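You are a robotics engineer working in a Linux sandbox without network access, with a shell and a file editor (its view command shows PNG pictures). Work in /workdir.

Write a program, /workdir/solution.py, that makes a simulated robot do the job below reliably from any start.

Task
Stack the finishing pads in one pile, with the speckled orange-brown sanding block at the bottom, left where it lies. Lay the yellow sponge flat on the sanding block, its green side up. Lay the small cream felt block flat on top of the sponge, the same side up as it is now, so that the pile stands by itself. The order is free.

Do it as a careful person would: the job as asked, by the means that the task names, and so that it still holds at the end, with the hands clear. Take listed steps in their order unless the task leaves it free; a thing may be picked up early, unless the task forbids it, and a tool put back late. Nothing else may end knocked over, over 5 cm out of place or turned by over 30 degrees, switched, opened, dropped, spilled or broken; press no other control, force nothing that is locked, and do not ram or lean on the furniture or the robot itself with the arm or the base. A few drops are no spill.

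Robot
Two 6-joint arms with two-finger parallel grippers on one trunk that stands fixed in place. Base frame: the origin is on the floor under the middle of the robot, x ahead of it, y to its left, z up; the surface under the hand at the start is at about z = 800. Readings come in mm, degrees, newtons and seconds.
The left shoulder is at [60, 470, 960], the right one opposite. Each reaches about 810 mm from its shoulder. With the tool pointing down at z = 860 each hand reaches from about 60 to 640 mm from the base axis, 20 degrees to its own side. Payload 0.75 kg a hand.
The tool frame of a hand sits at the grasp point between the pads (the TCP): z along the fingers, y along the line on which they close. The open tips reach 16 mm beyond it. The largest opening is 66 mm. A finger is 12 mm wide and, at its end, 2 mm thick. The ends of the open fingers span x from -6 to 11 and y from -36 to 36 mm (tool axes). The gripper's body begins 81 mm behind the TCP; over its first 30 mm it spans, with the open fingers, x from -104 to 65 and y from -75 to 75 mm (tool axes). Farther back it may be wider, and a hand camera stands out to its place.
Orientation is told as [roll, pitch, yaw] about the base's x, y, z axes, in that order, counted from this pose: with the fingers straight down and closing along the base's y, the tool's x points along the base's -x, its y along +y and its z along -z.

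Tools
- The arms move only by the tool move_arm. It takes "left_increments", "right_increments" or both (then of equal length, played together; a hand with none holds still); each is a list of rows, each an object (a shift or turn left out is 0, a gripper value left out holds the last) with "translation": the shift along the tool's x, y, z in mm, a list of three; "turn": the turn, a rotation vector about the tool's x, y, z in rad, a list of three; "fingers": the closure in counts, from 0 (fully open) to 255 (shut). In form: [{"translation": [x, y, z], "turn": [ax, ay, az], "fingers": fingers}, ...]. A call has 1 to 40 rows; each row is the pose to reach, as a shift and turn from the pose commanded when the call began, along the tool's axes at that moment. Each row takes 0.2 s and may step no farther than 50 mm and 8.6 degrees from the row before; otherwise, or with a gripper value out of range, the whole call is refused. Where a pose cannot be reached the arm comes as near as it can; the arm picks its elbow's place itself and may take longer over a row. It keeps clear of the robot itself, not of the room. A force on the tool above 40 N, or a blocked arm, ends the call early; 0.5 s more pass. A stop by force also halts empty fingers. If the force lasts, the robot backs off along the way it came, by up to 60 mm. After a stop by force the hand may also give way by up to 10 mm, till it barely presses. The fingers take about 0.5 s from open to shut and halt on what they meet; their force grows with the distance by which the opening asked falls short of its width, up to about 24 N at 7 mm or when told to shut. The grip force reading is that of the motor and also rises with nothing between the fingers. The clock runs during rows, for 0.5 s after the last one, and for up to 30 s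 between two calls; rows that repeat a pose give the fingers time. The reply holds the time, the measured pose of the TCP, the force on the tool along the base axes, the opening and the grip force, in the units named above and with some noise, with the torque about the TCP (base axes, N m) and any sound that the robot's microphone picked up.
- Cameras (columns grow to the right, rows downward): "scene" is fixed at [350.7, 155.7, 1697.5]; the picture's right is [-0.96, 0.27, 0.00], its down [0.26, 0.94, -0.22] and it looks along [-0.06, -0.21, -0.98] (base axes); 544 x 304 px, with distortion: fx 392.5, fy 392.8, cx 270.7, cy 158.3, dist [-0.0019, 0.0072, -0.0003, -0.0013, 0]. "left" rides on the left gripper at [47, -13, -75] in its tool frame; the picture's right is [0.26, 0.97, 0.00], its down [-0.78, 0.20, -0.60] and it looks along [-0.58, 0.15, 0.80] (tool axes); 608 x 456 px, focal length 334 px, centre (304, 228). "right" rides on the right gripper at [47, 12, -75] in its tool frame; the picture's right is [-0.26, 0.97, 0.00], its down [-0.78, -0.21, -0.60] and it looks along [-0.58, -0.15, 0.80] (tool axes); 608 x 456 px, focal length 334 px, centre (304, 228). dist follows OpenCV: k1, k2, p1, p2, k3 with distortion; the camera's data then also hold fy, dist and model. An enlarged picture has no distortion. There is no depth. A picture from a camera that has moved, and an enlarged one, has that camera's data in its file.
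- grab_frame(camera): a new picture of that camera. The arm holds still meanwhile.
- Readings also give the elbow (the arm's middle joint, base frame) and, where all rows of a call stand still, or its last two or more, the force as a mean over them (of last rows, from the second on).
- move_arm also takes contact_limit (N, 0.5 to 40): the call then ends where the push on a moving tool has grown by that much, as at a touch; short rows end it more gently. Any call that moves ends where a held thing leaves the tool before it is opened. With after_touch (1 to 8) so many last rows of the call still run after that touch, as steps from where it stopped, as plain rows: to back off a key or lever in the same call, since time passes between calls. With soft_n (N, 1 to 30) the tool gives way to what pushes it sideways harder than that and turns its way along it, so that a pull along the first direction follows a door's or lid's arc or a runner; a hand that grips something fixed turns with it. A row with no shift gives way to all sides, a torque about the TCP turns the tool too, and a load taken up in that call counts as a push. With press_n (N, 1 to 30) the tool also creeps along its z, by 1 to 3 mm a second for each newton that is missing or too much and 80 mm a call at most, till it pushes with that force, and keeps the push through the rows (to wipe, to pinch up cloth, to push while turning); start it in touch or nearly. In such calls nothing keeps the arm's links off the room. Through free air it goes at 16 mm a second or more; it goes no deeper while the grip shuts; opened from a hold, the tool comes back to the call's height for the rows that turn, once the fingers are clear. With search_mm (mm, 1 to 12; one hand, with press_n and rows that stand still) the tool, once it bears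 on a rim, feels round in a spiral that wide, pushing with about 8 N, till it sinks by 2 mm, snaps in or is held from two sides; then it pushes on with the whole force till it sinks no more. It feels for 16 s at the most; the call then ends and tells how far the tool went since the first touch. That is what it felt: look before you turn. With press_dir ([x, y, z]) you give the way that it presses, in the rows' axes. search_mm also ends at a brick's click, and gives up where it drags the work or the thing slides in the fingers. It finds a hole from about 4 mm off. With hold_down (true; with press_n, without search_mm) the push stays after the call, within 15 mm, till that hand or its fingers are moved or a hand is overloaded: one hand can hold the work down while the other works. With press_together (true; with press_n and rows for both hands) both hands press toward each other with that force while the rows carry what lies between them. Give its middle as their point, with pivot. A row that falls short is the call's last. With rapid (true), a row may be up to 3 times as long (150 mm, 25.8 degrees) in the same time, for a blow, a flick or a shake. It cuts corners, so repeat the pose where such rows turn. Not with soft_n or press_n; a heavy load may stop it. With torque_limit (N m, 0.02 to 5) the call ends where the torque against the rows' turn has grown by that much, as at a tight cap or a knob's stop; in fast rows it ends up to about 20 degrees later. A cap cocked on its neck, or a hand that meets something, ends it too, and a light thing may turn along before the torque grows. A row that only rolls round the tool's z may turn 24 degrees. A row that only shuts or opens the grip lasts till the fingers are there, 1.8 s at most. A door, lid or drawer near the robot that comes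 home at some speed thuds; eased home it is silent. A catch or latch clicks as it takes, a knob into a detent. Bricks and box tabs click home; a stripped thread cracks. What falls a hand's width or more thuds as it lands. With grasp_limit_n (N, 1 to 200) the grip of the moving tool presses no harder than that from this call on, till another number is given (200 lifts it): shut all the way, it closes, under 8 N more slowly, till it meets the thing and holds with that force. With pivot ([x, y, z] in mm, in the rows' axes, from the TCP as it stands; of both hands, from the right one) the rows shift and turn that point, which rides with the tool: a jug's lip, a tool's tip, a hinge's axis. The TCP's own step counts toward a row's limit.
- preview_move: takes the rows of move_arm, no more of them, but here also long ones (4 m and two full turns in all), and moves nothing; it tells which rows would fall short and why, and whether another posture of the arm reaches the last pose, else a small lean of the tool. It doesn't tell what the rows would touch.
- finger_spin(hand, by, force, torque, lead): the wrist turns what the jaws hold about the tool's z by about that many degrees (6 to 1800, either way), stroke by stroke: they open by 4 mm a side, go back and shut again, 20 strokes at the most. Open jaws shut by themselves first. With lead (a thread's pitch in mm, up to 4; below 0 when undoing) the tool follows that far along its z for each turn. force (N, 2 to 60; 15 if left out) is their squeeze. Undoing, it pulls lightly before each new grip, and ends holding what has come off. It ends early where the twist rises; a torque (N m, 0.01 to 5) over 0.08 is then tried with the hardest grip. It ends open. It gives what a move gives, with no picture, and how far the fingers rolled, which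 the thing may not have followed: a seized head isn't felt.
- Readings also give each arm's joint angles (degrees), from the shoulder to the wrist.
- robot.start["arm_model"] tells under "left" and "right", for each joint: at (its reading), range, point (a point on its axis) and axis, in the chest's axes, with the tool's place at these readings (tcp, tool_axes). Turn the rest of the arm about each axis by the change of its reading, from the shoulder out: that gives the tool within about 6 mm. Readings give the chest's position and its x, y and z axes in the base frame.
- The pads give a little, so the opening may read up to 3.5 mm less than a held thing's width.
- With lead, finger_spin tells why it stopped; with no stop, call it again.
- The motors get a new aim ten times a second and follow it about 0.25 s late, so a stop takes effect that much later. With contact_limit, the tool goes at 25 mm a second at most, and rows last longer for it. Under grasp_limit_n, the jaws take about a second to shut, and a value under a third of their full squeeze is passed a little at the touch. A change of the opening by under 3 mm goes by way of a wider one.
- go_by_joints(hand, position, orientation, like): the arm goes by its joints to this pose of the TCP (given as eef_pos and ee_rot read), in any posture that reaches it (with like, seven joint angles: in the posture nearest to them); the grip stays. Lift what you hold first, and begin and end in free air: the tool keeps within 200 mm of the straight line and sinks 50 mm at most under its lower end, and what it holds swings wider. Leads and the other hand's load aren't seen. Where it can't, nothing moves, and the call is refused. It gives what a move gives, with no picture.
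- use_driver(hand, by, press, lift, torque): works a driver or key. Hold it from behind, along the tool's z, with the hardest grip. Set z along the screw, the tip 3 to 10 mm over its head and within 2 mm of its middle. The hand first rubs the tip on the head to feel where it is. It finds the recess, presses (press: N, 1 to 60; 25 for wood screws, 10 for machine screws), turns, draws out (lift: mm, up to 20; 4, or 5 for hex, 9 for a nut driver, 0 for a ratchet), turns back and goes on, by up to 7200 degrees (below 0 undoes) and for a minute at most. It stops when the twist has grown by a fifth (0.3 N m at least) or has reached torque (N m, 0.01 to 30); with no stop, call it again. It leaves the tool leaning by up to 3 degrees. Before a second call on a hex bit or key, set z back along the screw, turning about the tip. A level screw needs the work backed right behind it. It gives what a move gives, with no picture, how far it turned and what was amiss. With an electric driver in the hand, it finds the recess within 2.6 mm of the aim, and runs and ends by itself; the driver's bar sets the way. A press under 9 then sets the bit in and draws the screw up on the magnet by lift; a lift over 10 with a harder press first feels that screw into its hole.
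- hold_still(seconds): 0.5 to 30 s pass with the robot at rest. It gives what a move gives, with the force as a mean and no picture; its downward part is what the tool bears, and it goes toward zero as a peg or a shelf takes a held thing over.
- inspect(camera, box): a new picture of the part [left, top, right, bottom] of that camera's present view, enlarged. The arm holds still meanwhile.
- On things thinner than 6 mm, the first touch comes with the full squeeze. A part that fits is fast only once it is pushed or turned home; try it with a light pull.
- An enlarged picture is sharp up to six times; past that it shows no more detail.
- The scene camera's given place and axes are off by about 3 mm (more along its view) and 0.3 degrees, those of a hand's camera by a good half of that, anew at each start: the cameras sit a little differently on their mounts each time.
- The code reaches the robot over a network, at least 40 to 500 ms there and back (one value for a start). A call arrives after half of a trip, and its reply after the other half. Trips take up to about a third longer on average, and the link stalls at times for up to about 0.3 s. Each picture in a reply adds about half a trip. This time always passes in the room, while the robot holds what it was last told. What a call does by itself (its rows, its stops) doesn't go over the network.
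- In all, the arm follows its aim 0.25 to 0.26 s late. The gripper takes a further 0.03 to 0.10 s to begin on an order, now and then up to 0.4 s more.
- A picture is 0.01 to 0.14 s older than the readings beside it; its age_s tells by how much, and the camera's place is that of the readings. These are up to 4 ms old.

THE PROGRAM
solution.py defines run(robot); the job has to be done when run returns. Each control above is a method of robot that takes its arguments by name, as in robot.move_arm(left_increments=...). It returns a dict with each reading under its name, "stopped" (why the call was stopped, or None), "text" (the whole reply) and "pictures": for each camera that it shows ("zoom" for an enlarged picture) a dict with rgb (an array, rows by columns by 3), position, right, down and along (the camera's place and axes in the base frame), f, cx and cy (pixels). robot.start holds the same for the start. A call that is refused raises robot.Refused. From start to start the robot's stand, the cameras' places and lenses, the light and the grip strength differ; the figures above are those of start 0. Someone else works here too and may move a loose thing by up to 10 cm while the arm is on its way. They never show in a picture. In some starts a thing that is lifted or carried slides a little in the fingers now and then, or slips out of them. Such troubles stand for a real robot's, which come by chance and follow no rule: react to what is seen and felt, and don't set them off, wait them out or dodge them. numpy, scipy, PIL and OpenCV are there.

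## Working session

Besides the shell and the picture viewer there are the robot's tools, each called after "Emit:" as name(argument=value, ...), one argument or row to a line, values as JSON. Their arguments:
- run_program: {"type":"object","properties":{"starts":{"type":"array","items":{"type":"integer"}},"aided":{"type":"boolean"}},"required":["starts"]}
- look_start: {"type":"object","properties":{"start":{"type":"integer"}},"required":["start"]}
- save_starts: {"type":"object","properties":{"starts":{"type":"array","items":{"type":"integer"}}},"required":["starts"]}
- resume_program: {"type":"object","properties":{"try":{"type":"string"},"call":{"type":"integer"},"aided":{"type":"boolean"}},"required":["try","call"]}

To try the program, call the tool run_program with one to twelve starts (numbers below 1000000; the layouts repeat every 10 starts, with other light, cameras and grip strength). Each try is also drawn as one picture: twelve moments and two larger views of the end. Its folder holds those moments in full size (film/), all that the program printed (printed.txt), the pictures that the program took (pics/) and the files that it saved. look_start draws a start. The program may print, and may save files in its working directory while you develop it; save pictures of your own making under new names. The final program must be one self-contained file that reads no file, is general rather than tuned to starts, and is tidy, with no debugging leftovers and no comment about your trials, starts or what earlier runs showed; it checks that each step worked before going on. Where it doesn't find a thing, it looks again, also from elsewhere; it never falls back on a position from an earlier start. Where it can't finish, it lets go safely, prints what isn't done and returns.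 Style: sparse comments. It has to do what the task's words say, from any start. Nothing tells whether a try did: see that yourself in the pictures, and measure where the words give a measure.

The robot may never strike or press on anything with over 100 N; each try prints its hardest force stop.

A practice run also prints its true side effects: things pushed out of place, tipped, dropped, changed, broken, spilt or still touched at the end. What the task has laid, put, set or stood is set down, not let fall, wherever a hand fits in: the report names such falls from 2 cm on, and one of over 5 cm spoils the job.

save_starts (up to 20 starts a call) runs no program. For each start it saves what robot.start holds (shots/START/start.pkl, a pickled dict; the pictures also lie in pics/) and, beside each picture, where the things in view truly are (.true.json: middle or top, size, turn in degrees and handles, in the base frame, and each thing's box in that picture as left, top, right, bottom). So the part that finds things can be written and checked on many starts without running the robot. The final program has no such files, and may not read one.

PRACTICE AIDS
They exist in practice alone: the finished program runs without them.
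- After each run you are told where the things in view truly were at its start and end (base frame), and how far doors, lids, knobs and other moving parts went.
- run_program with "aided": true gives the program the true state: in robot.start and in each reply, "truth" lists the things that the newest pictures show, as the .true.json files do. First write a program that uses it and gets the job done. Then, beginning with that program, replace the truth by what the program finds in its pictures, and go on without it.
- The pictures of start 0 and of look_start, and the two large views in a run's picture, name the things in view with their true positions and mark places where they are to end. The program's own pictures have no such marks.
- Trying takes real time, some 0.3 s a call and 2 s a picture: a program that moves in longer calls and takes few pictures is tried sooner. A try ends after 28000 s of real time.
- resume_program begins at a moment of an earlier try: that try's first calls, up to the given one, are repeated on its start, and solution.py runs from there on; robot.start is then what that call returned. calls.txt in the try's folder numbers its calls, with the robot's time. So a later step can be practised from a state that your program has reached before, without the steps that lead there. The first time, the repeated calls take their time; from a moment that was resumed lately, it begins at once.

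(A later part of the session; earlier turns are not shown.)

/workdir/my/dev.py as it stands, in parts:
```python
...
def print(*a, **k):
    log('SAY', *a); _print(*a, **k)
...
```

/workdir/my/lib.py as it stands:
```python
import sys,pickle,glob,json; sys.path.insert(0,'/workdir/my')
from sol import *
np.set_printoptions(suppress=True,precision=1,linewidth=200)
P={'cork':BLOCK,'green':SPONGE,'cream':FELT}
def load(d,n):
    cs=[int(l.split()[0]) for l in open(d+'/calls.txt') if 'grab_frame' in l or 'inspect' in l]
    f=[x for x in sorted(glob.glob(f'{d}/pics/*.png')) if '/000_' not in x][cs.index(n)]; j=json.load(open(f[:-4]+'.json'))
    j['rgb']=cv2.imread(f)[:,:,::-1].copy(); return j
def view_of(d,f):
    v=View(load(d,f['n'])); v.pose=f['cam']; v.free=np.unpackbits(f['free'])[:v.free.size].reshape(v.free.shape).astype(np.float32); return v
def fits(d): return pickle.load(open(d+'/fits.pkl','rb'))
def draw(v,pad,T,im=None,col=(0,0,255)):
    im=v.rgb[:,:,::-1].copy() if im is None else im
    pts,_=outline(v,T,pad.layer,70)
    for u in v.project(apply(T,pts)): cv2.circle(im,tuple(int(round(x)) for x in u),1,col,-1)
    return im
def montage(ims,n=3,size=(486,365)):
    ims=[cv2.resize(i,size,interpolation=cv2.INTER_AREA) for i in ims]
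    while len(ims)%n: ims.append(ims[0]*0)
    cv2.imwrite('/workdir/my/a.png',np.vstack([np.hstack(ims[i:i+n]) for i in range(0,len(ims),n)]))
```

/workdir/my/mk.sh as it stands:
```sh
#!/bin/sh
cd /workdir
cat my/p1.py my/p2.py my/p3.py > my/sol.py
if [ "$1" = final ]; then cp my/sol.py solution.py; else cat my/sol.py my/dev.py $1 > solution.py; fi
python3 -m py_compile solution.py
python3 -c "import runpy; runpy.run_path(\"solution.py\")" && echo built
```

```bash
cd /workdir && cut -c1-150 runs/019_start120/out.txt | awk '$1>12 && $1<28' | grep -v search; python3 - <<'E'
import sys; sys.path.insert(0,'my')
from lib import *
import collections
S=collections.defaultdict(list)
for d in sorted(glob.glob('runs/019_*')):
    F=fits(d); best={}
    for f in F:
        k=(f['n'],f['who'],f['pad'])
        if k not in best or f['q'][0]*f['q'][1]>best[k]['q'][0]*best[k]['q'][1]: best[k]=f
    for (n,who,pad),f in best.items(): S[who,pad].append((*f['q'],d[-3:],n))
for k,v in sorted(S.items()):
    v.sort(); print(k,len(v),[('%.2f'%m,'%.2f'%s,'%.2f'%c,d,n) for m,s,c,d,n in v[:3]],'min colour %.2f'%min(x[2] for x in v), 'min seen %.2f'%min(x[1] for x in v))
E
for d in runs/019_*; do echo $d $(grep PILE $d/out.txt | tail -2 | sed -E 's/.*PILE//; s/true None//'); done;  grep -h "track *cream" runs/019_*/out.txt | sed -E 's/.*(m[0-9.]+) .* d \[([^]]*)\] \[([^]]*)\].*/\1 \2 \3/' | awk '{a=$2*$2+$4*$4; if (a>4 || $6*$6>4) print}'
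```

```text
 13  29.4 approach green m1.00 s0.69 c1.00 at [ 438. -181.  817.] d [-1.1 -0.2  0.5] [ 0.  -0.2 -0.1] 
 15  32.1 approach green m1.00 s0.49 c1.00 at [ 438. -182.  818.] d [-0.2 -0.5  0.4] [-0.1  0.2 -0. ] 
 18  38.4    miss right move [ 1.6 -1.5  0.2] [-0.3 -0.1  0.3] stretch 432
 19  38.4 track    green m1.00 s0.46 c1.00 at [ 439. -184.  832.] d [-1.   0.3 -8. ] [ -0.2 -10.6   0.1] 
 20  38.4 track    green m1.00 s0.46 c1.00 at [ 439. -184.  832.] d [ 0.   0.  -0.1] [ 0.1 -0.3  0. ] 
 25  49.1 SAY Trying again: the sponge slips in the fingers.
('aim', 'cork') 12 [('0.94', '0.37', '1.00', '112', 21), ('0.96', '0.32', '1.00', '110', 21), ('0.96', '0.33', '1.00', '121', 21)] min colour 1.00 min seen 0.30
('aim', 'green') 12 [('0.89', '0.40', '0.93', '117', 49), ('0.96', '0.16', '1.00', '112', 49), ('0.96', '0.17', '1.00', '119', 49)] min colour 0.00 min seen 0.16
('approach', 'cream') 24 [('0.80', '1.00', '0.87', '115', 43), ('0.83', '1.00', '0.78', '112', 43), ('0.85', '1.00', '0.61', '110', 43)] min colour 0.61 min seen 0.95
('approach', 'green') 26 [('0.98', '0.47', '1.00', '117', 15), ('0.99', '0.49', '1.00', '111', 15), ('0.99', '0.51', '1.00', '112', 15)] min colour 1.00 min seen 0.47
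('check_pile', 'cork') 24 [('0.92', '0.26', '0.55', '115', 29), ('0.97', '0.24', '0.00', '111', 29), ('0.97', '0.24', '0.00', '114', 29)] min colour 0.00 min seen 0.22
('check_pile', 'cream') 12 [('0.97', '0.95', '1.00', '117', 57), ('0.99', '1.00', '1.00', '112', 57), ('0.99', '1.00', '1.00', '121', 57)] min colour 0.99 min seen 0.95
('check_pile', 'green') 24 [('0.69', '0.80', '1.00', '118', 57), ('0.73', '0.79', '1.00', '120', 82), ('0.74', '0.79', '1.00', '119', 57)] min colour 1.00 min seen 0.50
('find_near', 'cork') 26 [('0.98', '1.00', '0.99', '110', 7), ('0.98', '1.00', '0.75', '117', 7), ('0.99', '1.00', '1.00', '110', 5)] min colour 0.75 min seen 1.00
('find_near', 'cream') 24 [('1.00', '1.00', '1.00', '110', 37), ('1.00', '1.00', '1.00', '110', 39), ('1.00', '1.00', '1.00', '111', 37)] min colour 1.00 min seen 1.00
('find_near', 'green') 50 [('0.98', '0.79', '1.00', '111', 35), ('0.99', '0.96', '1.00', '112', 33), ('0.99', '1.00', '1.00', '117', 9)] min colour 1.00 min seen 0.76
('search', 'cork') 15 [('0.88', '1.00', '1.00', '118', 3), ('0.91', '1.00', '1.00', '116', 3), ('0.91', '1.00', '1.00', '119', 3)] min colour 0.98 min seen 0.29
('search', 'cream') 37 [('0.99', '0.91', '1.00', '116', 59), ('1.00', '1.00', '1.00', '110', 3), ('1.00', '1.00', '1.00', '110', 31)] min colour 1.00 min seen 0.91
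('search', 'green') 25 [('0.78', '1.00', '0.99', '114', 31), ('0.78', '1.00', '1.00', '119', 31), ('0.79', '1.00', '1.00', '117', 31)] min colour 0.99 min seen 0.73
('track', 'cream') 36 [('0.79', '0.77', '0.88', '111', 51), ('0.81', '0.77', '0.95', '114', 49), ('0.82', '0.70', '0.96', '117', 49)] min colour 0.49 min seen 0.70
('track', 'green') 38 [('0.95', '0.56', '1.00', '115', 23), ('0.96', '0.35', '1.00', '120', 44), ('0.96', '0.53', '1.00', '115', 21)] min colour 1.00 min seen 0.33
runs/019_start110 green [ 2.1 -1.9 31. ] tilt 0.0 cream [-2. 3.1 27. ] tilt 0.0
runs/019_start111 green [ 2.4 -2.4 31. ] tilt 0.0 cream [-0. 1.5 27. ] tilt 0.0
runs/019_start112 green [ 5.5 -0.6 31. ] tilt 0.0 cream [-0.6 0.1 27. ] tilt 0.0
runs/019_start113 green [ 1.2 -4. 31. ] tilt 0.0 cream [-1.8 3.1 27. ] tilt 0.0
runs/019_start114 green [ 1.8 -2.4 31. ] tilt 0.0 cream [ 3.7 0.8 27. ] tilt 0.0
runs/019_start115 green [ 0.3 1.6 31. ] tilt 0.0 cream [ 0.3 4.5 27. ] tilt 0.0
runs/019_start116 green [ 1.1 1.2 31. ] tilt 0.0 cream [-1. 0.3 27. ] tilt 0.0
runs/019_start117 green [ 4.1 -2.3 31. ] tilt 0.0 cream [-0.6 -2.6 27. ] tilt 0.0
runs/019_start118 green [ 1.4 -2. 31. ] tilt 0.0 cream [ 1.2 3.8 27. ] tilt 0.0
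runs/019_start119 green [ 4.9 0.2 31. ] tilt 0.0 cream [-0.8 1.3 27. ] tilt 0.0
runs/019_start120 green [ 3.1 -2.4 31. ] tilt 0.0 cream [ 1.6 1.1 27. ] tilt 0.0
runs/019_start121 green [-1.7 -1.7 31. ] tilt 0.0 cream [-3.4 2. 27. ] tilt 0.0
m0.84  2.   0.2 -1.8 -0.3  4.1 -0. 
m0.81  2.   0.2 -2.2 -0.5  3.5 -0.1
m0.90  0.2  0.  -3.7  0.1 -4.8 -0.4
m0.82 1.9 0.  0.4 -0.1  7.7  0.2
m0.92 -2.  -0.  -0.5  0.3 -7.5 -0.1
```

View /workdir/runs/019_start120/film.png

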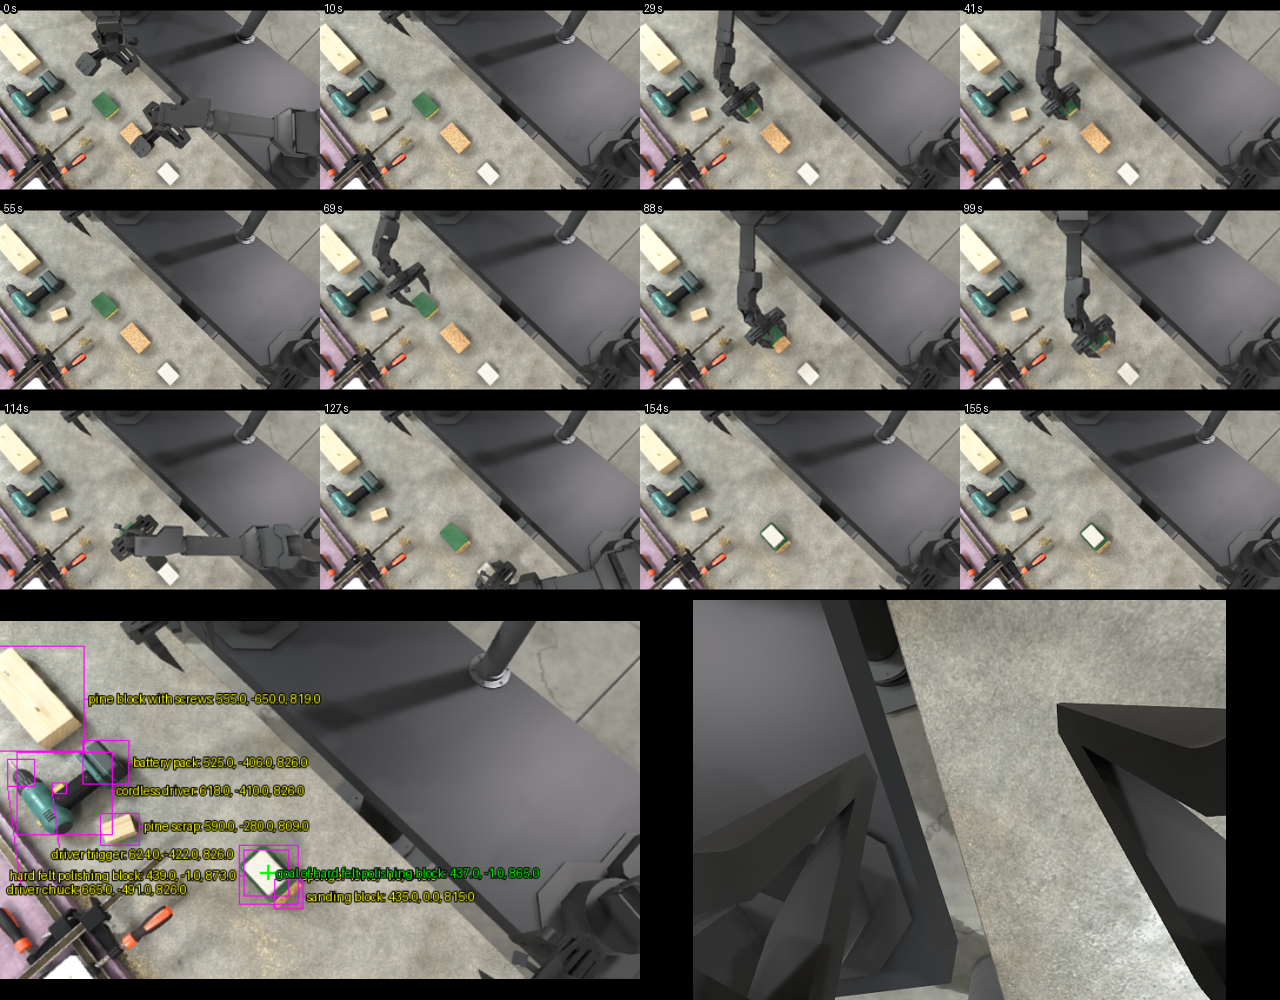

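```bash
cd /workdir && my/mk.sh final && grep -n -i -E "open\(|pickle|truth|log\(|import |trial|debug" solution.py; grep -c "" solution.py; grep -n "#" solution.py; sed -n '/    def plan(self/,$p' solution.py; python3 - <<'E'
import ast,re
src=open('/workdir/solution.py').read(); t=ast.parse(src)
names=[n.name for n in ast.walk(t) if isinstance(n,(ast.FunctionDef,ast.ClassDef))]+[x.id for n in t.body if isinstance(n,ast.Assign) for x in n.targets if isinstance(x,ast.Name)]
attrs={n.attr for n in ast.walk(t) if isinstance(n,ast.Attribute) and isinstance(n.ctx,ast.Store)}
print('unused:',[n for n in names+sorted(attrs) if len(re.findall(r'\b'+n+r'\b',src))<2])
E
```

```text
built
6:import itertools
8:import cv2
9:import numpy as np
10:from numpy.linalg import inv, norm
11:from scipy.spatial.transform import Rotation
136:        log = np.log(cv2.GaussianBlur(self.rgb.astype(np.float32), (0, 0), .8) + 8)
139:        grey = (light > np.log(90)) & (light < np.log(235)) & (abs(red) < .22) & (abs(blue) < .28)
905
17:# ---------------------------------------------------------------- geometry
118:# ------------------------------------------------------------------ vision
300:# -------------------------------------------------------------------- arms
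366:        self.twist = np.eye(4)  # from the tool's orientation as read to the true one
506:# --------------------------------------------------------------------- job
523:# The sponge is as wide as the open jaws: they slide on over its rounded far corners and pinch it lightly.
534:# The gripped felt would shove the soft sponge aside, so it is let go just above it.
564:        self.held = inv(grasp.hold)  # the pad's pose in the tool frame
656:    # ---- where things are
783:    # ---- planning
829:    # ---- the steps
    def plan(self, pad, to_pile, start, arms):
        """The best way onto the pile, if that is wanted and can be had; else the best way to a free spot."""
        goal = on_top(pad, SUPPORT[pad], self.places[SUPPORT[pad]])
        ways = list(self.ways(pad, start, goal, arms)) if to_pile else []
        direct = bool(ways)
        for spot in () if direct else self.free_spots(pad):
            first = min(self.ways(pad, start, spot, arms, SKEWS[:1]), key=lambda way: way[0], default=None)
            if first:
                onward = min((way[0] for way in self.ways(pad, spot, goal, self.arms, SKEWS[:5])), default=300)
                ways.append((first[0] + onward, *first[1:]))
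        if not ways:
            raise Stopped(f'the {pad.name} is out of reach')
        return *min(ways, key=lambda way: way[0])[1:], direct

    # ---- the steps

    def transfer(self, pad, to_pile):
        arm, grasp, source, target, to_pile = self.plan(pad, to_pile, self.places[pad], self.arms)
        self.park_all_but(arm)
        support = SUPPORT[pad]
        mapped = facing(self.places[support], target)
        if to_pile:
            below = self.examine(arm, support, mapped, grasp.lean)
            if tilt_of(below) > 1:
                self.rule_out(support)
                raise Stopped(f'the {support.name} does not lie flat')
        twist_at_pile = arm.twist
        place = self.examine(arm, pad, source, grasp.lean)
        if tilt_of(place) > 1:
            arm, grasp, source, target, to_pile = self.plan(pad, False, place, [arm])
            place = self.examine(arm, pad, source, grasp.lean)

        hold = Hold(arm, pad, grasp)
        place = hold.approach(place)
        try:
            hold.pick_up(place)
            if to_pile:
                arm.twist = twist_at_pile
                hold.lower(hold.aim(flat(z=GAP[pad]) @ below @ inv(mapped) @ target, below))
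            else:
                highest = max(T[2, 3] + other.height / 2 for other, T in self.places.items() if other is not pad)
                hold.carry(target, highest + pad.height / 2 + 16)
                hold.lower(flat(z=4) @ target)
            self.places[pad], self.checked = target, False
        except Stopped:
            hold.put_back(place)
            raise
        finally:
            hold.release()
        if to_pile:
            self.check_pile(arm)

    def next_move(self):
        """The pad to move and whether it goes onto the pile; one that is in the way goes onto the table first."""
        if not self.rests_on(SPONGE, BLOCK, 15):
            if self.overlaps(FELT, SPONGE) or self.overlaps(FELT, BLOCK):
                return FELT, False
            return SPONGE, not self.overlaps(SPONGE, BLOCK)
        if not self.rests_on(FELT, SPONGE, 17):
            return FELT, not self.overlaps(FELT, SPONGE)

    def stack(self):
        troubles = []
        for _ in range(16):
            try:
                self.survey()
                if not self.checked and self.rests_on(SPONGE, BLOCK, 28):
                    self.check_pile(self.arms[int(self.places[SPONGE][1, 3] < 0)])
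                elif self.next_move():
                    self.transfer(*self.next_move())
                else:
                    return
            except Stopped as why:
                troubles.append(str(why))
                if troubles.count(str(why)) > 4:
                    break
                print(f'Trying again: {why}.')
        self.park_all_but(None)


def run(robot):
    job = Job(robot)
    try:
        job.stack()
    except Stopped as why:
        print(f'Stopped: {why}.')
    undone = [pad for pad in SUPPORT if not (job.checked and job.rests_on(pad, SUPPORT[pad], 17))]
    for pad in undone:
        print(f'Not done: the {pad.name} is not known to lie on the {SUPPORT[pad].name}.')
    if not undone:
        print('The pile stands.')
unused: ['run']
```

```bash
cd /workdir && python3 - <<'E'
import sys; sys.path.insert(0,'my')
from lib import *
for d in sorted(glob.glob('runs/019_*')+glob.glob('runs/016_*')):
    F=fits(d); first={}; last={}
    for f in F:
        if f['who']=='search' and f['n']<=4 and (f['pad'] not in first or np.prod(f['q'])>np.prod(first[f['pad']]['q'])): first[f['pad']]=f
        if f['who']=='approach' and f['pad'] not in last: last[f['pad']]=f
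    c=first['cork']['pose']
    print(d[-3:],*[(first[p]['pose']-c)[:2,3].round() for p in ('green','cream')],*[(last[p]['pose']-first[p]['pose'])[:2,3].round() for p in ('green','cream')])
E
```

```text
100 [  -2. -180.] [  2. 179.] [ 3. -3.] [-4. -4.]
101 [  -2. -179.] [ -1. 179.] [-3. -8.] [ 6. -0.]
102 [  -2. -182.] [ -1. 179.] [-3.  2.] [ 1. -0.]
103 [   0. -178.] [ -1. 178.] [ 4. -3.] [8. 3.]
104 [  -3. -180.] [  0. 179.] [ 3. -4.] [-12.  -6.]
105 [  -2. -181.] [  1. 179.] [  3. -10.] [-2. -5.]
106 [  -3. -181.] [ -1. 180.] [ 5. -2.] [ 5. -1.]
107 [  -1. -180.] [  1. 179.] [4. 1.] [7. 1.]
108 [  -1. -181.] [  0. 179.] [-1.  3.] [4. 0.]
109 [  -3. -183.] [  0. 179.] [-1. -4.] [-7. -4.]
110 [  -2. -179.] [ -1. 179.] [3. 1.] [-6.  1.]
111 [  -2. -179.] [  0. 179.] [-2. -0.] [3. 6.]
112 [   0. -183.] [  2. 181.] [-5. -4.] [ -5. -10.]
113 [   1. -181.] [  0. 180.] [-5. -1.] [-2.  1.]
114 [   0. -177.] [  1. 178.] [ 5. -6.] [-11.  -3.]
115 [  -2. -180.] [ -1. 180.] [6. 1.] [4. 8.]
116 [  -2. -181.] [ -0. 179.] [-1.  3.] [0. 4.]
117 [  -4. -181.] [  0. 179.] [2. 4.] [4. 1.]
118 [  -3. -178.] [ -1. 178.] [-3. -4.] [ 1. -0.]
119 [  -3. -182.] [ -0. 179.] [6. 3.] [-2.  3.]
120 [   1. -184.] [  2. 181.] [2. 1.] [-4. -7.]
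121 [  -1. -179.] [ -1. 179.] [ 6. -8.] [14.  0.]
```

Emit:
run_program(
  starts=[2031,3542,4753,5864,6975,7086,8197,9208,10319,11420,48213,77777],
)

```text
start 2031: the program ran to its end; ended at 98 s after 59 calls; force stops 0; side effects: none; picture: runs/020_start2031/film.png
truly, at the start (base frame, mm): sponge middle [485.0, -230.0, 816.0]; sanding block middle [485.0, -50.0, 815.0], turned -90.0 degrees; hard felt polishing block middle [485.0, 130.0, 811.0], turned -90.0 degrees; pine scrap middle [640.0, -330.0, 809.0], turned -20.0 degrees; battery pack middle [575.0, -456.0, 826.0], turned -90.0 degrees; right long clamp screw handle middle [706.0, -127.0, 852.0], turned to -0.0 degrees (shut -3024.0, open 1080.0); right long clamp clutch tab middle [750.0, -177.0, 853.0], turned to -0.0 degrees (shut 0.0, open 9.0); cordless driver middle [668.0, -460.0, 826.0], turned -90.0 degrees; right long clamp sliding jaw middle [765.0, -191.0, 853.0], slid to 871.4 (shut 68.0, open 1000.0); driver trigger middle [675.0, -472.0, 826.0], slid to -0.0 (shut 0.0, open 8.0)
truly, at the end (base frame, mm): sponge middle [484.0, -49.0, 846.0]; sanding block middle [485.0, -50.0, 815.0], turned -90.0 degrees; hard felt polishing block middle [481.0, -49.0, 873.0], turned -91.0 degrees; battery pack middle [575.0, -456.0, 826.0], turned -90.0 degrees; pine scrap middle [640.0, -330.0, 809.0], turned -20.0 degrees
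truly, parts that move: right long clamp screw handle turns from -3024 (shut) to 1080 (open) degrees: -0 at the start, -0 to -0 on the way, -0 at the end; right long clamp clutch tab turns from 0 (shut) to 9 (open) degrees: -0 at the start, -0 to -0 on the way, -0 at the end; right long clamp sliding jaw slides from 68 (shut) to 1000 (open) mm: 871.4 at the start, 871.4 to 871.4 on the way, 871.4 at the end; driver trigger slides from 0 (shut) to 8 (open) mm: -0 at the start, -0 to -0 on the way, -0 at the end; left long clamp screw handle turns from -3888 (shut) to 216 (open) degrees: 0 at the start, 0 to 0 on the way, 0 at the end; right long clamp swivel pad slides from -21 (shut) to 8 (open) mm: -0 at the start, -0 to -0 on the way, -0 at the end; left long clamp clutch tab turns from 0 (shut) to 9 (open) degrees: -0 at the start, -0 to -0 on the way, -0 at the end; left long clamp sliding jaw slides from 68 (shut) to 1000 (open) mm: 876.5 at the start, 876.5 to 876.5 on the way, 876.5 at the end
The pile stands.

start 3542: the program ran to its end; ended at 118 s after 59 calls; force stops 0; side effects: none; picture: runs/020_start3542/film.png
truly, at the start (base frame, mm): sponge middle [435.0, -230.0, 816.0]; sanding block middle [435.0, -50.0, 815.0], turned -90.0 degrees; hard felt polishing block middle [435.0, 130.0, 811.0], turned -90.0 degrees; pine scrap middle [590.0, -330.0, 809.0], turned -20.0 degrees; battery pack middle [525.0, -456.0, 826.0], turned -90.0 degrees; right long clamp screw handle middle [656.0, -127.0, 852.0], turned to -0.0 degrees (shut -3024.0, open 1080.0); cordless driver middle [618.0, -460.0, 826.0], turned -90.0 degrees; driver trigger middle [624.0, -472.0, 826.0], slid to -0.0 (shut 0.0, open 8.0); right long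 clamp clutch tab middle [700.0, -177.0, 853.0], turned to -0.0 degrees (shut 0.0, open 9.0); right long clamp sliding jaw middle [715.0, -192.0, 853.0], slid to 871.4 (shut 68.0, open 1000.0); left long clamp screw handle middle [651.0, 182.0, 852.0], turned to 0.0 degrees (shut -3888.0, open 216.0); driver chuck middle [665.0, -541.0, 826.0], turned to 0.0 degrees (shut 0.0, open 360.0); left long clamp clutch tab middle [689.0, 217.0, 853.0], turned to -0.0 degrees (shut 0.0, open 9.0); near cross clamp sliding jaw middle [779.0, -228.0, 837.0], slid to 458.2 (shut 68.0, open 1000.0); right long clamp swivel pad middle [762.0, -135.0, 852.0], slid to -0.0 (shut -21.0, open 8.0); near cross clamp clutch tab middle [795.0, -243.0, 837.0], turned to -0.0 degrees (shut 0.0, open 9.0)
truly, at the end (base frame, mm): sponge middle [435.0, -50.0, 846.0]; sanding block middle [435.0, -50.0, 815.0], turned -90.0 degrees; hard felt polishing block middle [435.0, -47.0, 873.0], turned -90.0 degrees; battery pack middle [525.0, -456.0, 826.0], turned -90.0 degrees; pine scrap middle [590.0, -330.0, 809.0], turned -20.0 degrees; driver trigger middle [624.0, -472.0, 826.0], slid to -0.0 (shut 0.0, open 8.0); cordless driver middle [618.0, -460.0, 826.0], turned -90.0 degrees
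truly, parts that move: right long clamp screw handle turns from -3024 (shut) to 1080 (open) degrees: -0 at the start, -0 to -0 on the way, -0 at the end; driver trigger slides from 0 (shut) to 8 (open) mm: -0 at the start, -0 to -0 on the way, -0 at the end; right long clamp clutch tab turns from 0 (shut) to 9 (open) degrees: -0 at the start, -0 to -0 on the way, -0 at the end; right long clamp sliding jaw slides from 68 (shut) to 1000 (open) mm: 871.4 at the start, 871.4 to 871.4 on the way, 871.4 at the end; left long clamp screw handle turns from -3888 (shut) to 216 (open) degrees: 0 at the start, 0 to 0 on the way, 0 at the end; driver chuck turns from 0 (shut) to 360 (open) degrees: 0 at the start, 0 to 0 on the way, 0 at the end; left long clamp clutch tab turns from 0 (shut) to 9 (open) degrees: -0 at the start, -0 to -0 on the way, -0 at the end; near cross clamp sliding jaw slides from 68 (shut) to 1000 (open) mm: 458.2 at the start, 458.2 to 458.2 on the way, 458.2 at the end
The pile stands.

start 4753: the program ran to its end; ended at 113 s after 59 calls; force stops 0; side effects: none; picture: runs/020_start4753/film.png
truly, at the start (base frame, mm): sponge middle [435.0, -180.0, 816.0]; sanding block middle [435.0, 0.0, 815.0], turned -90.0 degrees; hard felt polishing block middle [435.0, 180.0, 811.0], turned -90.0 degrees; battery pack middle [525.0, -406.0, 826.0], turned -90.0 degrees; pine scrap middle [590.0, -280.0, 809.0], turned -20.0 degrees; right long clamp screw handle middle [656.0, -77.0, 852.0], turned to -0.0 degrees (shut -3024.0, open 1080.0); cordless driver middle [618.0, -410.0, 826.0], turned -90.0 degrees; driver trigger middle [625.0, -422.0, 826.0], slid to -0.0 (shut 0.0, open 8.0); right long clamp clutch tab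 middle [700.0, -127.0, 853.0], turned to -0.0 degrees (shut 0.0, open 9.0); right long clamp sliding jaw middle [715.0, -141.0, 853.0], slid to 871.4 (shut 68.0, open 1000.0); left long clamp screw handle middle [651.0, 232.0, 852.0], turned to 0.0 degrees (shut -3888.0, open 216.0)
truly, at the end (base frame, mm): sponge middle [437.0, -1.0, 846.0]; sanding block middle [435.0, 0.0, 815.0], turned -90.0 degrees; hard felt polishing block middle [437.0, 2.0, 873.0], turned -92.0 degrees; pine scrap middle [590.0, -280.0, 809.0], turned -20.0 degrees; left long clamp screw handle middle [651.0, 232.0, 852.0], turned to 0.0 degrees (shut -3888.0, open 216.0); left long clamp clutch tab middle [689.0, 267.0, 853.0], turned to -0.0 degrees (shut 0.0, open 9.0)
truly, parts that move: right long clamp screw handle turns from -3024 (shut) to 1080 (open) degrees: -0 at the start, -0 to -0 on the way, -0 at the end; driver trigger slides from 0 (shut) to 8 (open) mm: -0 at the start, -0 to -0 on the way, -0 at the end; right long clamp clutch tab turns from 0 (shut) to 9 (open) degrees: -0 at the start, -0 to -0 on the way, -0 at the end; right long clamp sliding jaw slides from 68 (shut) to 1000 (open) mm: 871.4 at the start, 871.4 to 871.4 on the way, 871.4 at the end; left long clamp screw handle turns from -3888 (shut) to 216 (open) degrees: 0 at the start, 0 to 0 on the way, 0 at the end; left long clamp clutch tab turns from 0 (shut) to 9 (open) degrees: -0 at the start, -0 to -0 on the way, -0 at the end; driver chuck turns from 0 (shut) to 360 (open) degrees: 0 at the start, 0 to 0 on the way, 0 at the end; right long clamp swivel pad slides from -21 (shut) to 8 (open) mm: -0 at the start, -0 to -0 on the way, -0 at the end
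The pile stands.

start 5864: the program ran to its end; ended at 272 s after 113 calls; force stops 0; side effects: none; picture: runs/020_start5864/film.png
truly, at the start (base frame, mm): sponge middle [485.0, -230.0, 816.0]; sanding block middle [485.0, -50.0, 815.0], turned -90.0 degrees; hard felt polishing block middle [485.0, 130.0, 811.0], turned -90.0 degrees; battery pack middle [575.0, -456.0, 826.0], turned -90.0 degrees; pine scrap middle [640.0, -330.0, 809.0], turned -20.0 degrees; cordless driver middle [668.0, -460.0, 826.0], turned -90.0 degrees; driver trigger middle [674.0, -472.0, 826.0], slid to -0.0 (shut 0.0, open 8.0); right long clamp screw handle middle [706.0, -127.0, 852.0], turned to -0.0 degrees (shut -3024.0, open 1080.0); driver chuck middle [715.0, -541.0, 826.0], turned to 0.0 degrees (shut 0.0, open 360.0); right long clamp clutch tab middle [750.0, -177.0, 853.0], turned to -0.0 degrees (shut 0.0, open 9.0); right long clamp sliding jaw middle [765.0, -192.0, 853.0], slid to 871.4 (shut 68.0, open 1000.0); pine block with screws middle [605.0, -700.0, 819.0], turned -90.0 degrees; near cross clamp sliding jaw middle [829.0, -228.0, 837.0], slid to 458.2 (shut 68.0, open 1000.0); near cross clamp clutch tab middle [845.0, -243.0, 837.0], turned to -0.0 degrees (shut 0.0, open 9.0); right long clamp swivel pad middle [812.0, -135.0, 852.0], slid to -0.0 (shut -21.0, open 8.0)
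truly, at the end (base frame, mm): sponge middle [486.0, -48.0, 846.0]; sanding block middle [485.0, -50.0, 815.0], turned -90.0 degrees; hard felt polishing block middle [485.0, 130.0, 811.0], turned -90.0 degrees; battery pack middle [575.0, -456.0, 826.0], turned -90.0 degrees; pine scrap middle [640.0, -330.0, 809.0], turned -20.0 degrees; driver trigger middle [674.0, -472.0, 826.0], slid to -0.0 (shut 0.0, open 8.0); cordless driver middle [668.0, -460.0, 826.0], turned -90.0 degrees
truly, parts that move: driver trigger slides from 0 (shut) to 8 (open) mm: -0 at the start, -0 to -0 on the way, -0 at the end; right long clamp screw handle turns from -3024 (shut) to 1080 (open) degrees: -0 at the start, -0 to -0 on the way, -0 at the end; driver chuck turns from 0 (shut) to 360 (open) degrees: 0 at the start, 0 to 0 on the way, 0 at the end; right long clamp clutch tab turns from 0 (shut) to 9 (open) degrees: -0 at the start, -0 to -0 on the way, -0 at the end; right long clamp sliding jaw slides from 68 (shut) to 1000 (open) mm: 871.4 at the start, 871.4 to 871.4 on the way, 871.4 at the end; near cross clamp sliding jaw slides from 68 (shut) to 1000 (open) mm: 458.2 at the start, 458.2 to 458.2 on the way, 458.2 at the end; near cross clamp clutch tab turns from 0 (shut) to 9 (open) degrees: -0 at the start, -0 to -0 on the way, -0 at the end; right long clamp swivel pad slides from -21 (shut) to 8 (open) mm: -0 at the start, -0 to -0 on the way, -0 at the end
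Not done: the felt block is not known to lie on the sponge.

start 6975: the program ran to its end; ended at 95 s after 59 calls; force stops 0; side effects: none; picture: runs/020_start6975/film.png
truly, at the start (base frame, mm): sponge middle [435.0, -230.0, 816.0]; sanding block middle [435.0, -50.0, 815.0], turned -90.0 degrees; hard felt polishing block middle [435.0, 130.0, 811.0], turned -90.0 degrees; pine scrap middle [590.0, -330.0, 809.0], turned -20.0 degrees; battery pack middle [525.0, -456.0, 826.0], turned -90.0 degrees; right long clamp screw handle middle [656.0, -127.0, 852.0], turned to -0.0 degrees (shut -3024.0, open 1080.0); left long clamp screw handle middle [651.0, 182.0, 852.0], turned to 0.0 degrees (shut -3888.0, open 216.0); cordless driver middle [618.0, -460.0, 826.0], turned -90.0 degrees; driver trigger middle [625.0, -472.0, 826.0], slid to -0.0 (shut 0.0, open 8.0); right long clamp clutch tab middle [700.0, -177.0, 853.0], turned to -0.0 degrees (shut 0.0, open 9.0); right long clamp sliding jaw middle [715.0, -191.0, 853.0], slid to 871.4 (shut 68.0, open 1000.0); left long clamp clutch tab middle [689.0, 217.0, 853.0], turned to -0.0 degrees (shut 0.0, open 9.0); left long clamp sliding jaw middle [704.0, 234.0, 853.0], slid to 876.5 (shut 68.0, open 1000.0); driver chuck middle [665.0, -540.0, 826.0], turned to 0.0 degrees (shut 0.0, open 360.0); right long clamp swivel pad middle [762.0, -135.0, 852.0], slid to -0.0 (shut -21.0, open 8.0); near cross clamp sliding jaw middle [779.0, -228.0, 837.0], slid to 458.2 (shut 68.0, open 1000.0)
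truly, at the end (base frame, mm): sponge middle [437.0, -50.0, 846.0]; sanding block middle [435.0, -50.0, 815.0], turned -90.0 degrees; hard felt polishing block middle [438.0, -48.0, 873.0], turned -91.0 degrees; battery pack middle [525.0, -456.0, 826.0], turned -90.0 degrees; pine scrap middle [590.0, -330.0, 809.0], turned -20.0 degrees; driver trigger middle [625.0, -472.0, 826.0], slid to -0.0 (shut 0.0, open 8.0); cordless driver middle [618.0, -460.0, 826.0], turned -90.0 degrees
truly, parts that move: right long clamp screw handle turns from -3024 (shut) to 1080 (open) degrees: -0 at the start, -0 to -0 on the way, -0 at the end; left long clamp screw handle turns from -3888 (shut) to 216 (open) degrees: 0 at the start, 0 to 0 on the way, 0 at the end; driver trigger slides from 0 (shut) to 8 (open) mm: -0 at the start, -0 to -0 on the way, -0 at the end; right long clamp clutch tab turns from 0 (shut) to 9 (open) degrees: -0 at the start, -0 to -0 on the way, -0 at the end; right long clamp sliding jaw slides from 68 (shut) to 1000 (open) mm: 871.4 at the start, 871.4 to 871.4 on the way, 871.4 at the end; left long clamp clutch tab turns from 0 (shut) to 9 (open) degrees: -0 at the start, -0 to -0 on the way, -0 at the end; left long clamp sliding jaw slides from 68 (shut) to 1000 (open) mm: 876.5 at the start, 876.5 to 876.5 on the way, 876.5 at the end; driver chuck turns from 0 (shut) to 360 (open) degrees: 0 at the start, 0 to 0 on the way, 0 at the end
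The pile stands.

start 7086: the program ran to its end; ended at 103 s after 59 calls; force stops 0; side effects: none; picture: runs/020_start7086/film.png
truly, at the start (base frame, mm): sponge middle [435.0, -180.0, 816.0]; sanding block middle [435.0, 0.0, 815.0], turned -90.0 degrees; hard felt polishing block middle [435.0, 180.0, 811.0], turned -90.0 degrees; battery pack middle [525.0, -406.0, 826.0], turned -90.0 degrees; pine scrap middle [590.0, -280.0, 809.0], turned -20.0 degrees; cordless driver middle [618.0, -410.0, 826.0], turned -90.0 degrees; driver trigger middle [624.0, -422.0, 826.0], slid to -0.0 (shut 0.0, open 8.0); right long clamp screw handle middle [656.0, -77.0, 852.0], turned to -0.0 degrees (shut -3024.0, open 1080.0); right long clamp clutch tab middle [700.0, -127.0, 853.0], turned to -0.0 degrees (shut 0.0, open 9.0); right long clamp sliding jaw middle [715.0, -142.0, 853.0], slid to 871.4 (shut 68.0, open 1000.0); left long clamp screw handle middle [651.0, 232.0, 852.0], turned to 0.0 degrees (shut -3888.0, open 216.0); driver chuck middle [665.0, -491.0, 826.0], turned to 0.0 degrees (shut 0.0, open 360.0); near cross clamp sliding jaw middle [779.0, -178.0, 837.0], slid to 458.2 (shut 68.0, open 1000.0); right long clamp swivel pad middle [762.0, -85.0, 852.0], slid to -0.0 (shut -21.0, open 8.0); left long clamp clutch tab middle [689.0, 267.0, 853.0], turned to -0.0 degrees (shut 0.0, open 9.0); near cross clamp clutch tab middle [795.0, -193.0, 837.0], turned to -0.0 degrees (shut 0.0, open 9.0)
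truly, at the end (base frame, mm): sponge middle [435.0, 0.0, 846.0]; sanding block middle [435.0, 0.0, 815.0], turned -90.0 degrees; hard felt polishing block middle [436.0, 0.0, 873.0], turned -91.0 degrees; battery pack middle [525.0, -406.0, 826.0], turned -90.0 degrees; pine scrap middle [590.0, -280.0, 809.0], turned -20.0 degrees; driver trigger middle [624.0, -422.0, 826.0], slid to -0.0 (shut 0.0, open 8.0); cordless driver middle [618.0, -410.0, 826.0], turned -90.0 degrees; left long clamp screw handle middle [651.0, 232.0, 852.0], turned to 0.0 degrees (shut -3888.0, open 216.0); pine block with screws middle [555.0, -650.0, 819.0], turned -90.0 degrees
truly, parts that move: driver trigger slides from 0 (shut) to 8 (open) mm: -0 at the start, -0 to -0 on the way, -0 at the end; right long clamp screw handle turns from -3024 (shut) to 1080 (open) degrees: -0 at the start, -0 to -0 on the way, -0 at the end; right long clamp clutch tab turns from 0 (shut) to 9 (open) degrees: -0 at the start, -0 to -0 on the way, -0 at the end; right long clamp sliding jaw slides from 68 (shut) to 1000 (open) mm: 871.4 at the start, 871.4 to 871.4 on the way, 871.4 at the end; left long clamp screw handle turns from -3888 (shut) to 216 (open) degrees: 0 at the start, 0 to 0 on the way, 0 at the end; driver chuck turns from 0 (shut) to 360 (open) degrees: 0 at the start, 0 to 0 on the way, 0 at the end; near cross clamp sliding jaw slides from 68 (shut) to 1000 (open) mm: 458.2 at the start, 458.2 to 458.2 on the way, 458.2 at the end; right long clamp swivel pad slides from -21 (shut) to 8 (open) mm: -0 at the start, -0 to -0 on the way, -0 at the end
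The pile stands.

start 8197: the program ran to its end; ended at 104 s after 59 calls; force stops 0; side effects: none; picture: runs/020_start8197/film.png
truly, at the start (base frame, mm): sponge middle [485.0, -230.0, 816.0]; sanding block middle [485.0, -50.0, 815.0], turned -90.0 degrees; hard felt polishing block middle [485.0, 130.0, 811.0], turned -90.0 degrees; left long clamp screw handle middle [701.0, 182.0, 852.0], turned to 0.0 degrees (shut -3888.0, open 216.0); left long clamp clutch tab middle [739.0, 217.0, 853.0], turned to -0.0 degrees (shut 0.0, open 9.0); pine scrap middle [640.0, -330.0, 809.0], turned -20.0 degrees
truly, at the end (base frame, mm): sponge middle [485.0, -50.0, 846.0]; sanding block middle [485.0, -50.0, 815.0], turned -90.0 degrees; hard felt polishing block middle [483.0, -51.0, 873.0], turned -82.0 degrees; battery pack middle [575.0, -456.0, 826.0], turned -90.0 degrees; pine scrap middle [640.0, -330.0, 809.0], turned -20.0 degrees; driver trigger middle [674.0, -472.0, 826.0], slid to -0.0 (shut 0.0, open 8.0); cordless driver middle [668.0, -460.0, 826.0], turned -90.0 degrees
truly, parts that move: left long clamp screw handle turns from -3888 (shut) to 216 (open) degrees: 0 at the start, 0 to 0 on the way, 0 at the end; left long clamp clutch tab turns from 0 (shut) to 9 (open) degrees: -0 at the start, -0 to -0 on the way, -0 at the end; driver trigger slides from 0 (shut) to 8 (open) mm: -0 at the start, -0 to -0 on the way, -0 at the end; right long clamp screw handle turns from -3024 (shut) to 1080 (open) degrees: -0 at the start, -0 to -0 on the way, -0 at the end; right long clamp clutch tab turns from 0 (shut) to 9 (open) degrees: -0 at the start, -0 to -0 on the way, -0 at the end; right long clamp sliding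 jaw slides from 68 (shut) to 1000 (open) mm: 871.4 at the start, 871.4 to 871.4 on the way, 871.4 at the end; right long clamp swivel pad slides from -21 (shut) to 8 (open) mm: -0 at the start, -0 to -0 on the way, -0 at the end; left long clamp sliding jaw slides from 68 (shut) to 1000 (open) mm: 876.5 at the start, 876.5 to 876.5 on the way, 876.5 at the end
The pile stands.

start 9208: the program ran to its end; ended at 91 s after 59 calls; force stops 0; side effects: none; picture: runs/020_start9208/film.png
truly, at the start (base frame, mm): sponge middle [435.0, -230.0, 816.0]; sanding block middle [435.0, -50.0, 815.0], turned -90.0 degrees; hard felt polishing block middle [435.0, 130.0, 811.0], turned -90.0 degrees; pine scrap middle [590.0, -330.0, 809.0], turned -20.0 degrees; battery pack middle [525.0, -456.0, 826.0], turned -90.0 degrees; right long clamp screw handle middle [656.0, -127.0, 852.0], turned to -0.0 degrees (shut -3024.0, open 1080.0); right long clamp clutch tab middle [700.0, -177.0, 853.0], turned to -0.0 degrees (shut 0.0, open 9.0); right long clamp sliding jaw middle [715.0, -192.0, 853.0], slid to 871.4 (shut 68.0, open 1000.0); cordless driver middle [618.0, -460.0, 826.0], turned -90.0 degrees; left long clamp screw handle middle [651.0, 182.0, 852.0], turned to 0.0 degrees (shut -3888.0, open 216.0)
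truly, at the end (base frame, mm): sponge middle [436.0, -52.0, 846.0]; sanding block middle [435.0, -50.0, 815.0], turned -90.0 degrees; hard felt polishing block middle [435.0, -54.0, 873.0], turned -90.0 degrees; battery pack middle [525.0, -456.0, 826.0], turned -90.0 degrees; pine scrap middle [590.0, -330.0, 809.0], turned -20.0 degrees; cordless driver middle [618.0, -460.0, 826.0], turned -90.0 degrees; left long clamp screw handle middle [651.0, 182.0, 852.0], turned to 0.0 degrees (shut -3888.0, open 216.0)
truly, parts that move: right long clamp screw handle turns from -3024 (shut) to 1080 (open) degrees: -0 at the start, -0 to -0 on the way, -0 at the end; right long clamp clutch tab turns from 0 (shut) to 9 (open) degrees: -0 at the start, -0 to -0 on the way, -0 at the end; right long clamp sliding jaw slides from 68 (shut) to 1000 (open) mm: 871.4 at the start, 871.4 to 871.4 on the way, 871.4 at the end; left long clamp screw handle turns from -3888 (shut) to 216 (open) degrees: 0 at the start, 0 to 0 on the way, 0 at the end; right long clamp swivel pad slides from -21 (shut) to 8 (open) mm: -0 at the start, -0 to -0 on the way, -0 at the end; left long clamp clutch tab turns from 0 (shut) to 9 (open) degrees: -0 at the start, -0 to -0 on the way, -0 at the end; near cross clamp sliding jaw slides from 68 (shut) to 1000 (open) mm: 458.2 at the start, 458.2 to 458.2 on the way, 458.2 at the end; left long clamp sliding jaw slides from 68 (shut) to 1000 (open) mm: 876.5 at the start, 876.5 to 876.5 on the way, 876.5 at the end
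The pile stands.

start 10319: the program ran to its end; ended at 102 s after 59 calls; force stops 0; side effects: none; picture: runs/020_start10319/film.png
truly, at the start (base frame, mm): sponge middle [435.0, -180.0, 816.0]; sanding block middle [435.0, 0.0, 815.0], turned -90.0 degrees; hard felt polishing block middle [435.0, 180.0, 811.0], turned -90.0 degrees; left long clamp screw handle middle [651.0, 232.0, 852.0], turned to 0.0 degrees (shut -3888.0, open 216.0); right long clamp screw handle middle [656.0, -77.0, 852.0], turned to -0.0 degrees (shut -3024.0, open 1080.0); battery pack middle [525.0, -406.0, 826.0], turned -90.0 degrees; left long clamp clutch tab middle [689.0, 267.0, 853.0], turned to -0.0 degrees (shut 0.0, open 9.0); pine scrap middle [590.0, -280.0, 809.0], turned -20.0 degrees; left long clamp sliding jaw middle [704.0, 284.0, 853.0], slid to 876.5 (shut 68.0, open 1000.0)
truly, at the end (base frame, mm): sponge middle [437.0, -1.0, 846.0]; sanding block middle [435.0, 0.0, 815.0], turned -90.0 degrees; hard felt polishing block middle [438.0, 0.0, 873.0], turned -89.0 degrees; battery pack middle [525.0, -406.0, 826.0], turned -90.0 degrees; pine scrap middle [590.0, -280.0, 809.0], turned -20.0 degrees; driver trigger middle [625.0, -422.0, 826.0], slid to -0.0 (shut 0.0, open 8.0); cordless driver middle [618.0, -410.0, 826.0], turned -90.0 degrees; pine block with screws middle [555.0, -650.0, 819.0], turned -90.0 degrees; driver chuck middle [665.0, -490.0, 826.0], turned to 0.0 degrees (shut 0.0, open 360.0)
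truly, parts that move: left long clamp screw handle turns from -3888 (shut) to 216 (open) degrees: 0 at the start, 0 to 0 on the way, 0 at the end; right long clamp screw handle turns from -3024 (shut) to 1080 (open) degrees: -0 at the start, -0 to -0 on the way, -0 at the end; left long clamp clutch tab turns from 0 (shut) to 9 (open) degrees: -0 at the start, -0 to -0 on the way, -0 at the end; left long clamp sliding jaw slides from 68 (shut) to 1000 (open) mm: 876.5 at the start, 876.5 to 876.5 on the way, 876.5 at the end; driver trigger slides from 0 (shut) to 8 (open) mm: -0 at the start, -0 to -0 on the way, -0 at the end; driver chuck turns from 0 (shut) to 360 (open) degrees: 0 at the start, 0 to 0 on the way, 0 at the end; right long clamp clutch tab turns from 0 (shut) to 9 (open) degrees: -0 at the start, -0 to -0 on the way, -0 at the end; right long clamp sliding jaw slides from 68 (shut) to 1000 (open) mm: 871.4 at the start, 871.4 to 871.4 on the way, 871.4 at the end
The pile stands.

start 11420: the program ran to its end; ended at 110 s after 59 calls; force stops 0; side effects: none; picture: runs/020_start11420/film.png
truly, at the start (base frame, mm): sponge middle [435.0, -180.0, 816.0]; sanding block middle [435.0, 0.0, 815.0], turned -90.0 degrees; hard felt polishing block middle [435.0, 180.0, 811.0], turned -90.0 degrees; left long clamp screw handle middle [651.0, 232.0, 852.0], turned to 0.0 degrees (shut -3888.0, open 216.0); pine scrap middle [590.0, -280.0, 809.0], turned -20.0 degrees; battery pack middle [525.0, -406.0, 826.0], turned -90.0 degrees; right long clamp screw handle middle [656.0, -77.0, 852.0], turned to -0.0 degrees (shut -3024.0, open 1080.0); left long clamp clutch tab middle [689.0, 267.0, 853.0], turned to -0.0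 degrees (shut 0.0, open 9.0); right long clamp clutch tab middle [700.0, -127.0, 853.0], turned to -0.0 degrees (shut 0.0, open 9.0); left long clamp sliding jaw middle [704.0, 284.0, 853.0], slid to 876.5 (shut 68.0, open 1000.0); right long clamp sliding jaw middle [715.0, -142.0, 853.0], slid to 871.4 (shut 68.0, open 1000.0)
truly, at the end (base frame, mm): sponge middle [437.0, 2.0, 846.0]; sanding block middle [435.0, 0.0, 815.0], turned -90.0 degrees; hard felt polishing block middle [437.0, 2.0, 873.0], turned -90.0 degrees; left long clamp screw handle middle [651.0, 232.0, 852.0], turned to 0.0 degrees (shut -3888.0, open 216.0); left long clamp clutch tab middle [689.0, 267.0, 853.0], turned to -0.0 degrees (shut 0.0, open 9.0)
truly, parts that move: left long clamp screw handle turns from -3888 (shut) to 216 (open) degrees: 0 at the start, 0 to 0 on the way, 0 at the end; right long clamp screw handle turns from -3024 (shut) to 1080 (open) degrees: -0 at the start, -0 to -0 on the way, -0 at the end; left long clamp clutch tab turns from 0 (shut) to 9 (open) degrees: -0 at the start, -0 to -0 on the way, -0 at the end; right long clamp clutch tab turns from 0 (shut) to 9 (open) degrees: -0 at the start, -0 to -0 on the way, -0 at the end; left long clamp sliding jaw slides from 68 (shut) to 1000 (open) mm: 876.5 at the start, 876.5 to 876.5 on the way, 876.5 at the end; right long clamp sliding jaw slides from 68 (shut) to 1000 (open) mm: 871.4 at the start, 871.4 to 871.4 on the way, 871.4 at the end; driver trigger slides from 0 (shut) to 8 (open) mm: -0 at the start, -0 to -0 on the way, -0 at the end; right long clamp swivel pad slides from -21 (shut) to 8 (open) mm: -0 at the start, -0 to -0 on the way, -0 at the end
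The pile stands.

start 48213: the program ran to its end; ended at 114 s after 59 calls; force stops 0; side effects: none; picture: runs/020_start48213/film.png
truly, at the start (base frame, mm): sponge middle [435.0, -180.0, 816.0]; sanding block middle [435.0, 0.0, 815.0], turned -90.0 degrees; hard felt polishing block middle [435.0, 180.0, 811.0], turned -90.0 degrees; battery pack middle [525.0, -406.0, 826.0], turned -90.0 degrees; pine scrap middle [590.0, -280.0, 809.0], turned -20.0 degrees; left long clamp screw handle middle [651.0, 232.0, 852.0], turned to 0.0 degrees (shut -3888.0, open 216.0); right long clamp screw handle middle [656.0, -77.0, 852.0], turned to -0.0 degrees (shut -3024.0, open 1080.0); left long clamp clutch tab middle [689.0, 267.0, 853.0], turned to -0.0 degrees (shut 0.0, open 9.0); cordless driver middle [618.0, -410.0, 826.0], turned -90.0 degrees; driver trigger middle [624.0, -422.0, 826.0], slid to -0.0 (shut 0.0, open 8.0); right long clamp clutch tab middle [700.0, -127.0, 853.0], turned to -0.0 degrees (shut 0.0, open 9.0); left long clamp sliding jaw middle [704.0, 284.0, 853.0], slid to 876.5 (shut 68.0, open 1000.0); right long clamp sliding jaw middle [715.0, -142.0, 853.0], slid to 871.4 (shut 68.0, open 1000.0)
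truly, at the end (base frame, mm): sponge middle [436.0, -1.0, 846.0]; sanding block middle [435.0, 0.0, 815.0], turned -90.0 degrees; hard felt polishing block middle [438.0, 2.0, 873.0], turned -91.0 degrees; battery pack middle [525.0, -406.0, 826.0], turned -90.0 degrees; pine scrap middle [590.0, -280.0, 809.0], turned -20.0 degrees; driver trigger middle [624.0, -422.0, 826.0], slid to -0.0 (shut 0.0, open 8.0); cordless driver middle [618.0, -410.0, 826.0], turned -90.0 degrees; pine block with screws middle [555.0, -650.0, 819.0], turned -90.0 degrees; driver chuck middle [665.0, -491.0, 826.0], turned to 0.0 degrees (shut 0.0, open 360.0)
truly, parts that move: left long clamp screw handle turns from -3888 (shut) to 216 (open) degrees: 0 at the start, 0 to 0 on the way, 0 at the end; right long clamp screw handle turns from -3024 (shut) to 1080 (open) degrees: -0 at the start, -0 to -0 on the way, -0 at the end; left long clamp clutch tab turns from 0 (shut) to 9 (open) degrees: -0 at the start, -0 to -0 on the way, -0 at the end; driver trigger slides from 0 (shut) to 8 (open) mm: -0 at the start, -0 to -0 on the way, -0 at the end; right long clamp clutch tab turns from 0 (shut) to 9 (open) degrees: -0 at the start, -0 to -0 on the way, -0 at the end; left long clamp sliding jaw slides from 68 (shut) to 1000 (open) mm: 876.5 at the start, 876.5 to 876.5 on the way, 876.5 at the end; right long clamp sliding jaw slides from 68 (shut) to 1000 (open) mm: 871.4 at the start, 871.4 to 871.4 on the way, 871.4 at the end; driver chuck turns from 0 (shut) to 360 (open) degrees: 0 at the start, 0 to 0 on the way, 0 at the end
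The pile stands.

start 77777: the program ran to its end; ended at 109 s after 59 calls; force stops 0; side effects: none; picture: runs/020_start77777/film.png
truly, at the start (base frame, mm): sponge middle [485.0, -230.0, 816.0]; sanding block middle [485.0, -50.0, 815.0], turned -90.0 degrees; hard felt polishing block middle [485.0, 130.0, 811.0], turned -90.0 degrees; left long clamp screw handle middle [701.0, 182.0, 852.0], turned to 0.0 degrees (shut -3888.0, open 216.0); battery pack middle [575.0, -456.0, 826.0], turned -90.0 degrees; pine scrap middle [640.0, -330.0, 809.0], turned -20.0 degrees; right long clamp screw handle middle [706.0, -127.0, 852.0], turned to -0.0 degrees (shut -3024.0, open 1080.0); left long clamp clutch tab middle [739.0, 217.0, 853.0], turned to -0.0 degrees (shut 0.0, open 9.0)
truly, at the end (base frame, mm): sponge middle [485.0, -51.0, 846.0]; sanding block middle [485.0, -50.0, 815.0], turned -90.0 degrees; hard felt polishing block middle [486.0, -50.0, 873.0], turned -82.0 degrees; battery pack middle [575.0, -456.0, 826.0], turned -90.0 degrees; pine scrap middle [640.0, -330.0, 809.0], turned -20.0 degrees
truly, parts that move: left long clamp screw handle turns from -3888 (shut) to 216 (open) degrees: 0 at the start, 0 to 0 on the way, 0 at the end; right long clamp screw handle turns from -3024 (shut) to 1080 (open) degrees: -0 at the start, -0 to -0 on the way, -0 at the end; left long clamp clutch tab turns from 0 (shut) to 9 (open) degrees: -0 at the start, -0 to -0 on the way, -0 at the end; driver trigger slides from 0 (shut) to 8 (open) mm: -0 at the start, -0 to -0 on the way, -0 at the end; right long clamp clutch tab turns from 0 (shut) to 9 (open) degrees: -0 at the start, -0 to -0 on the way, -0 at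 the end; right long clamp sliding jaw slides from 68 (shut) to 1000 (open) mm: 871.4 at the start, 871.4 to 871.4 on the way, 871.4 at the end; right long clamp swivel pad slides from -21 (shut) to 8 (open) mm: -0 at the start, -0 to -0 on the way, -0 at the end; left long clamp sliding jaw slides from 68 (shut) to 1000 (open) mm: 876.5 at the start, 876.5 to 876.5 on the way, 876.5 at the end
The pile stands.
```

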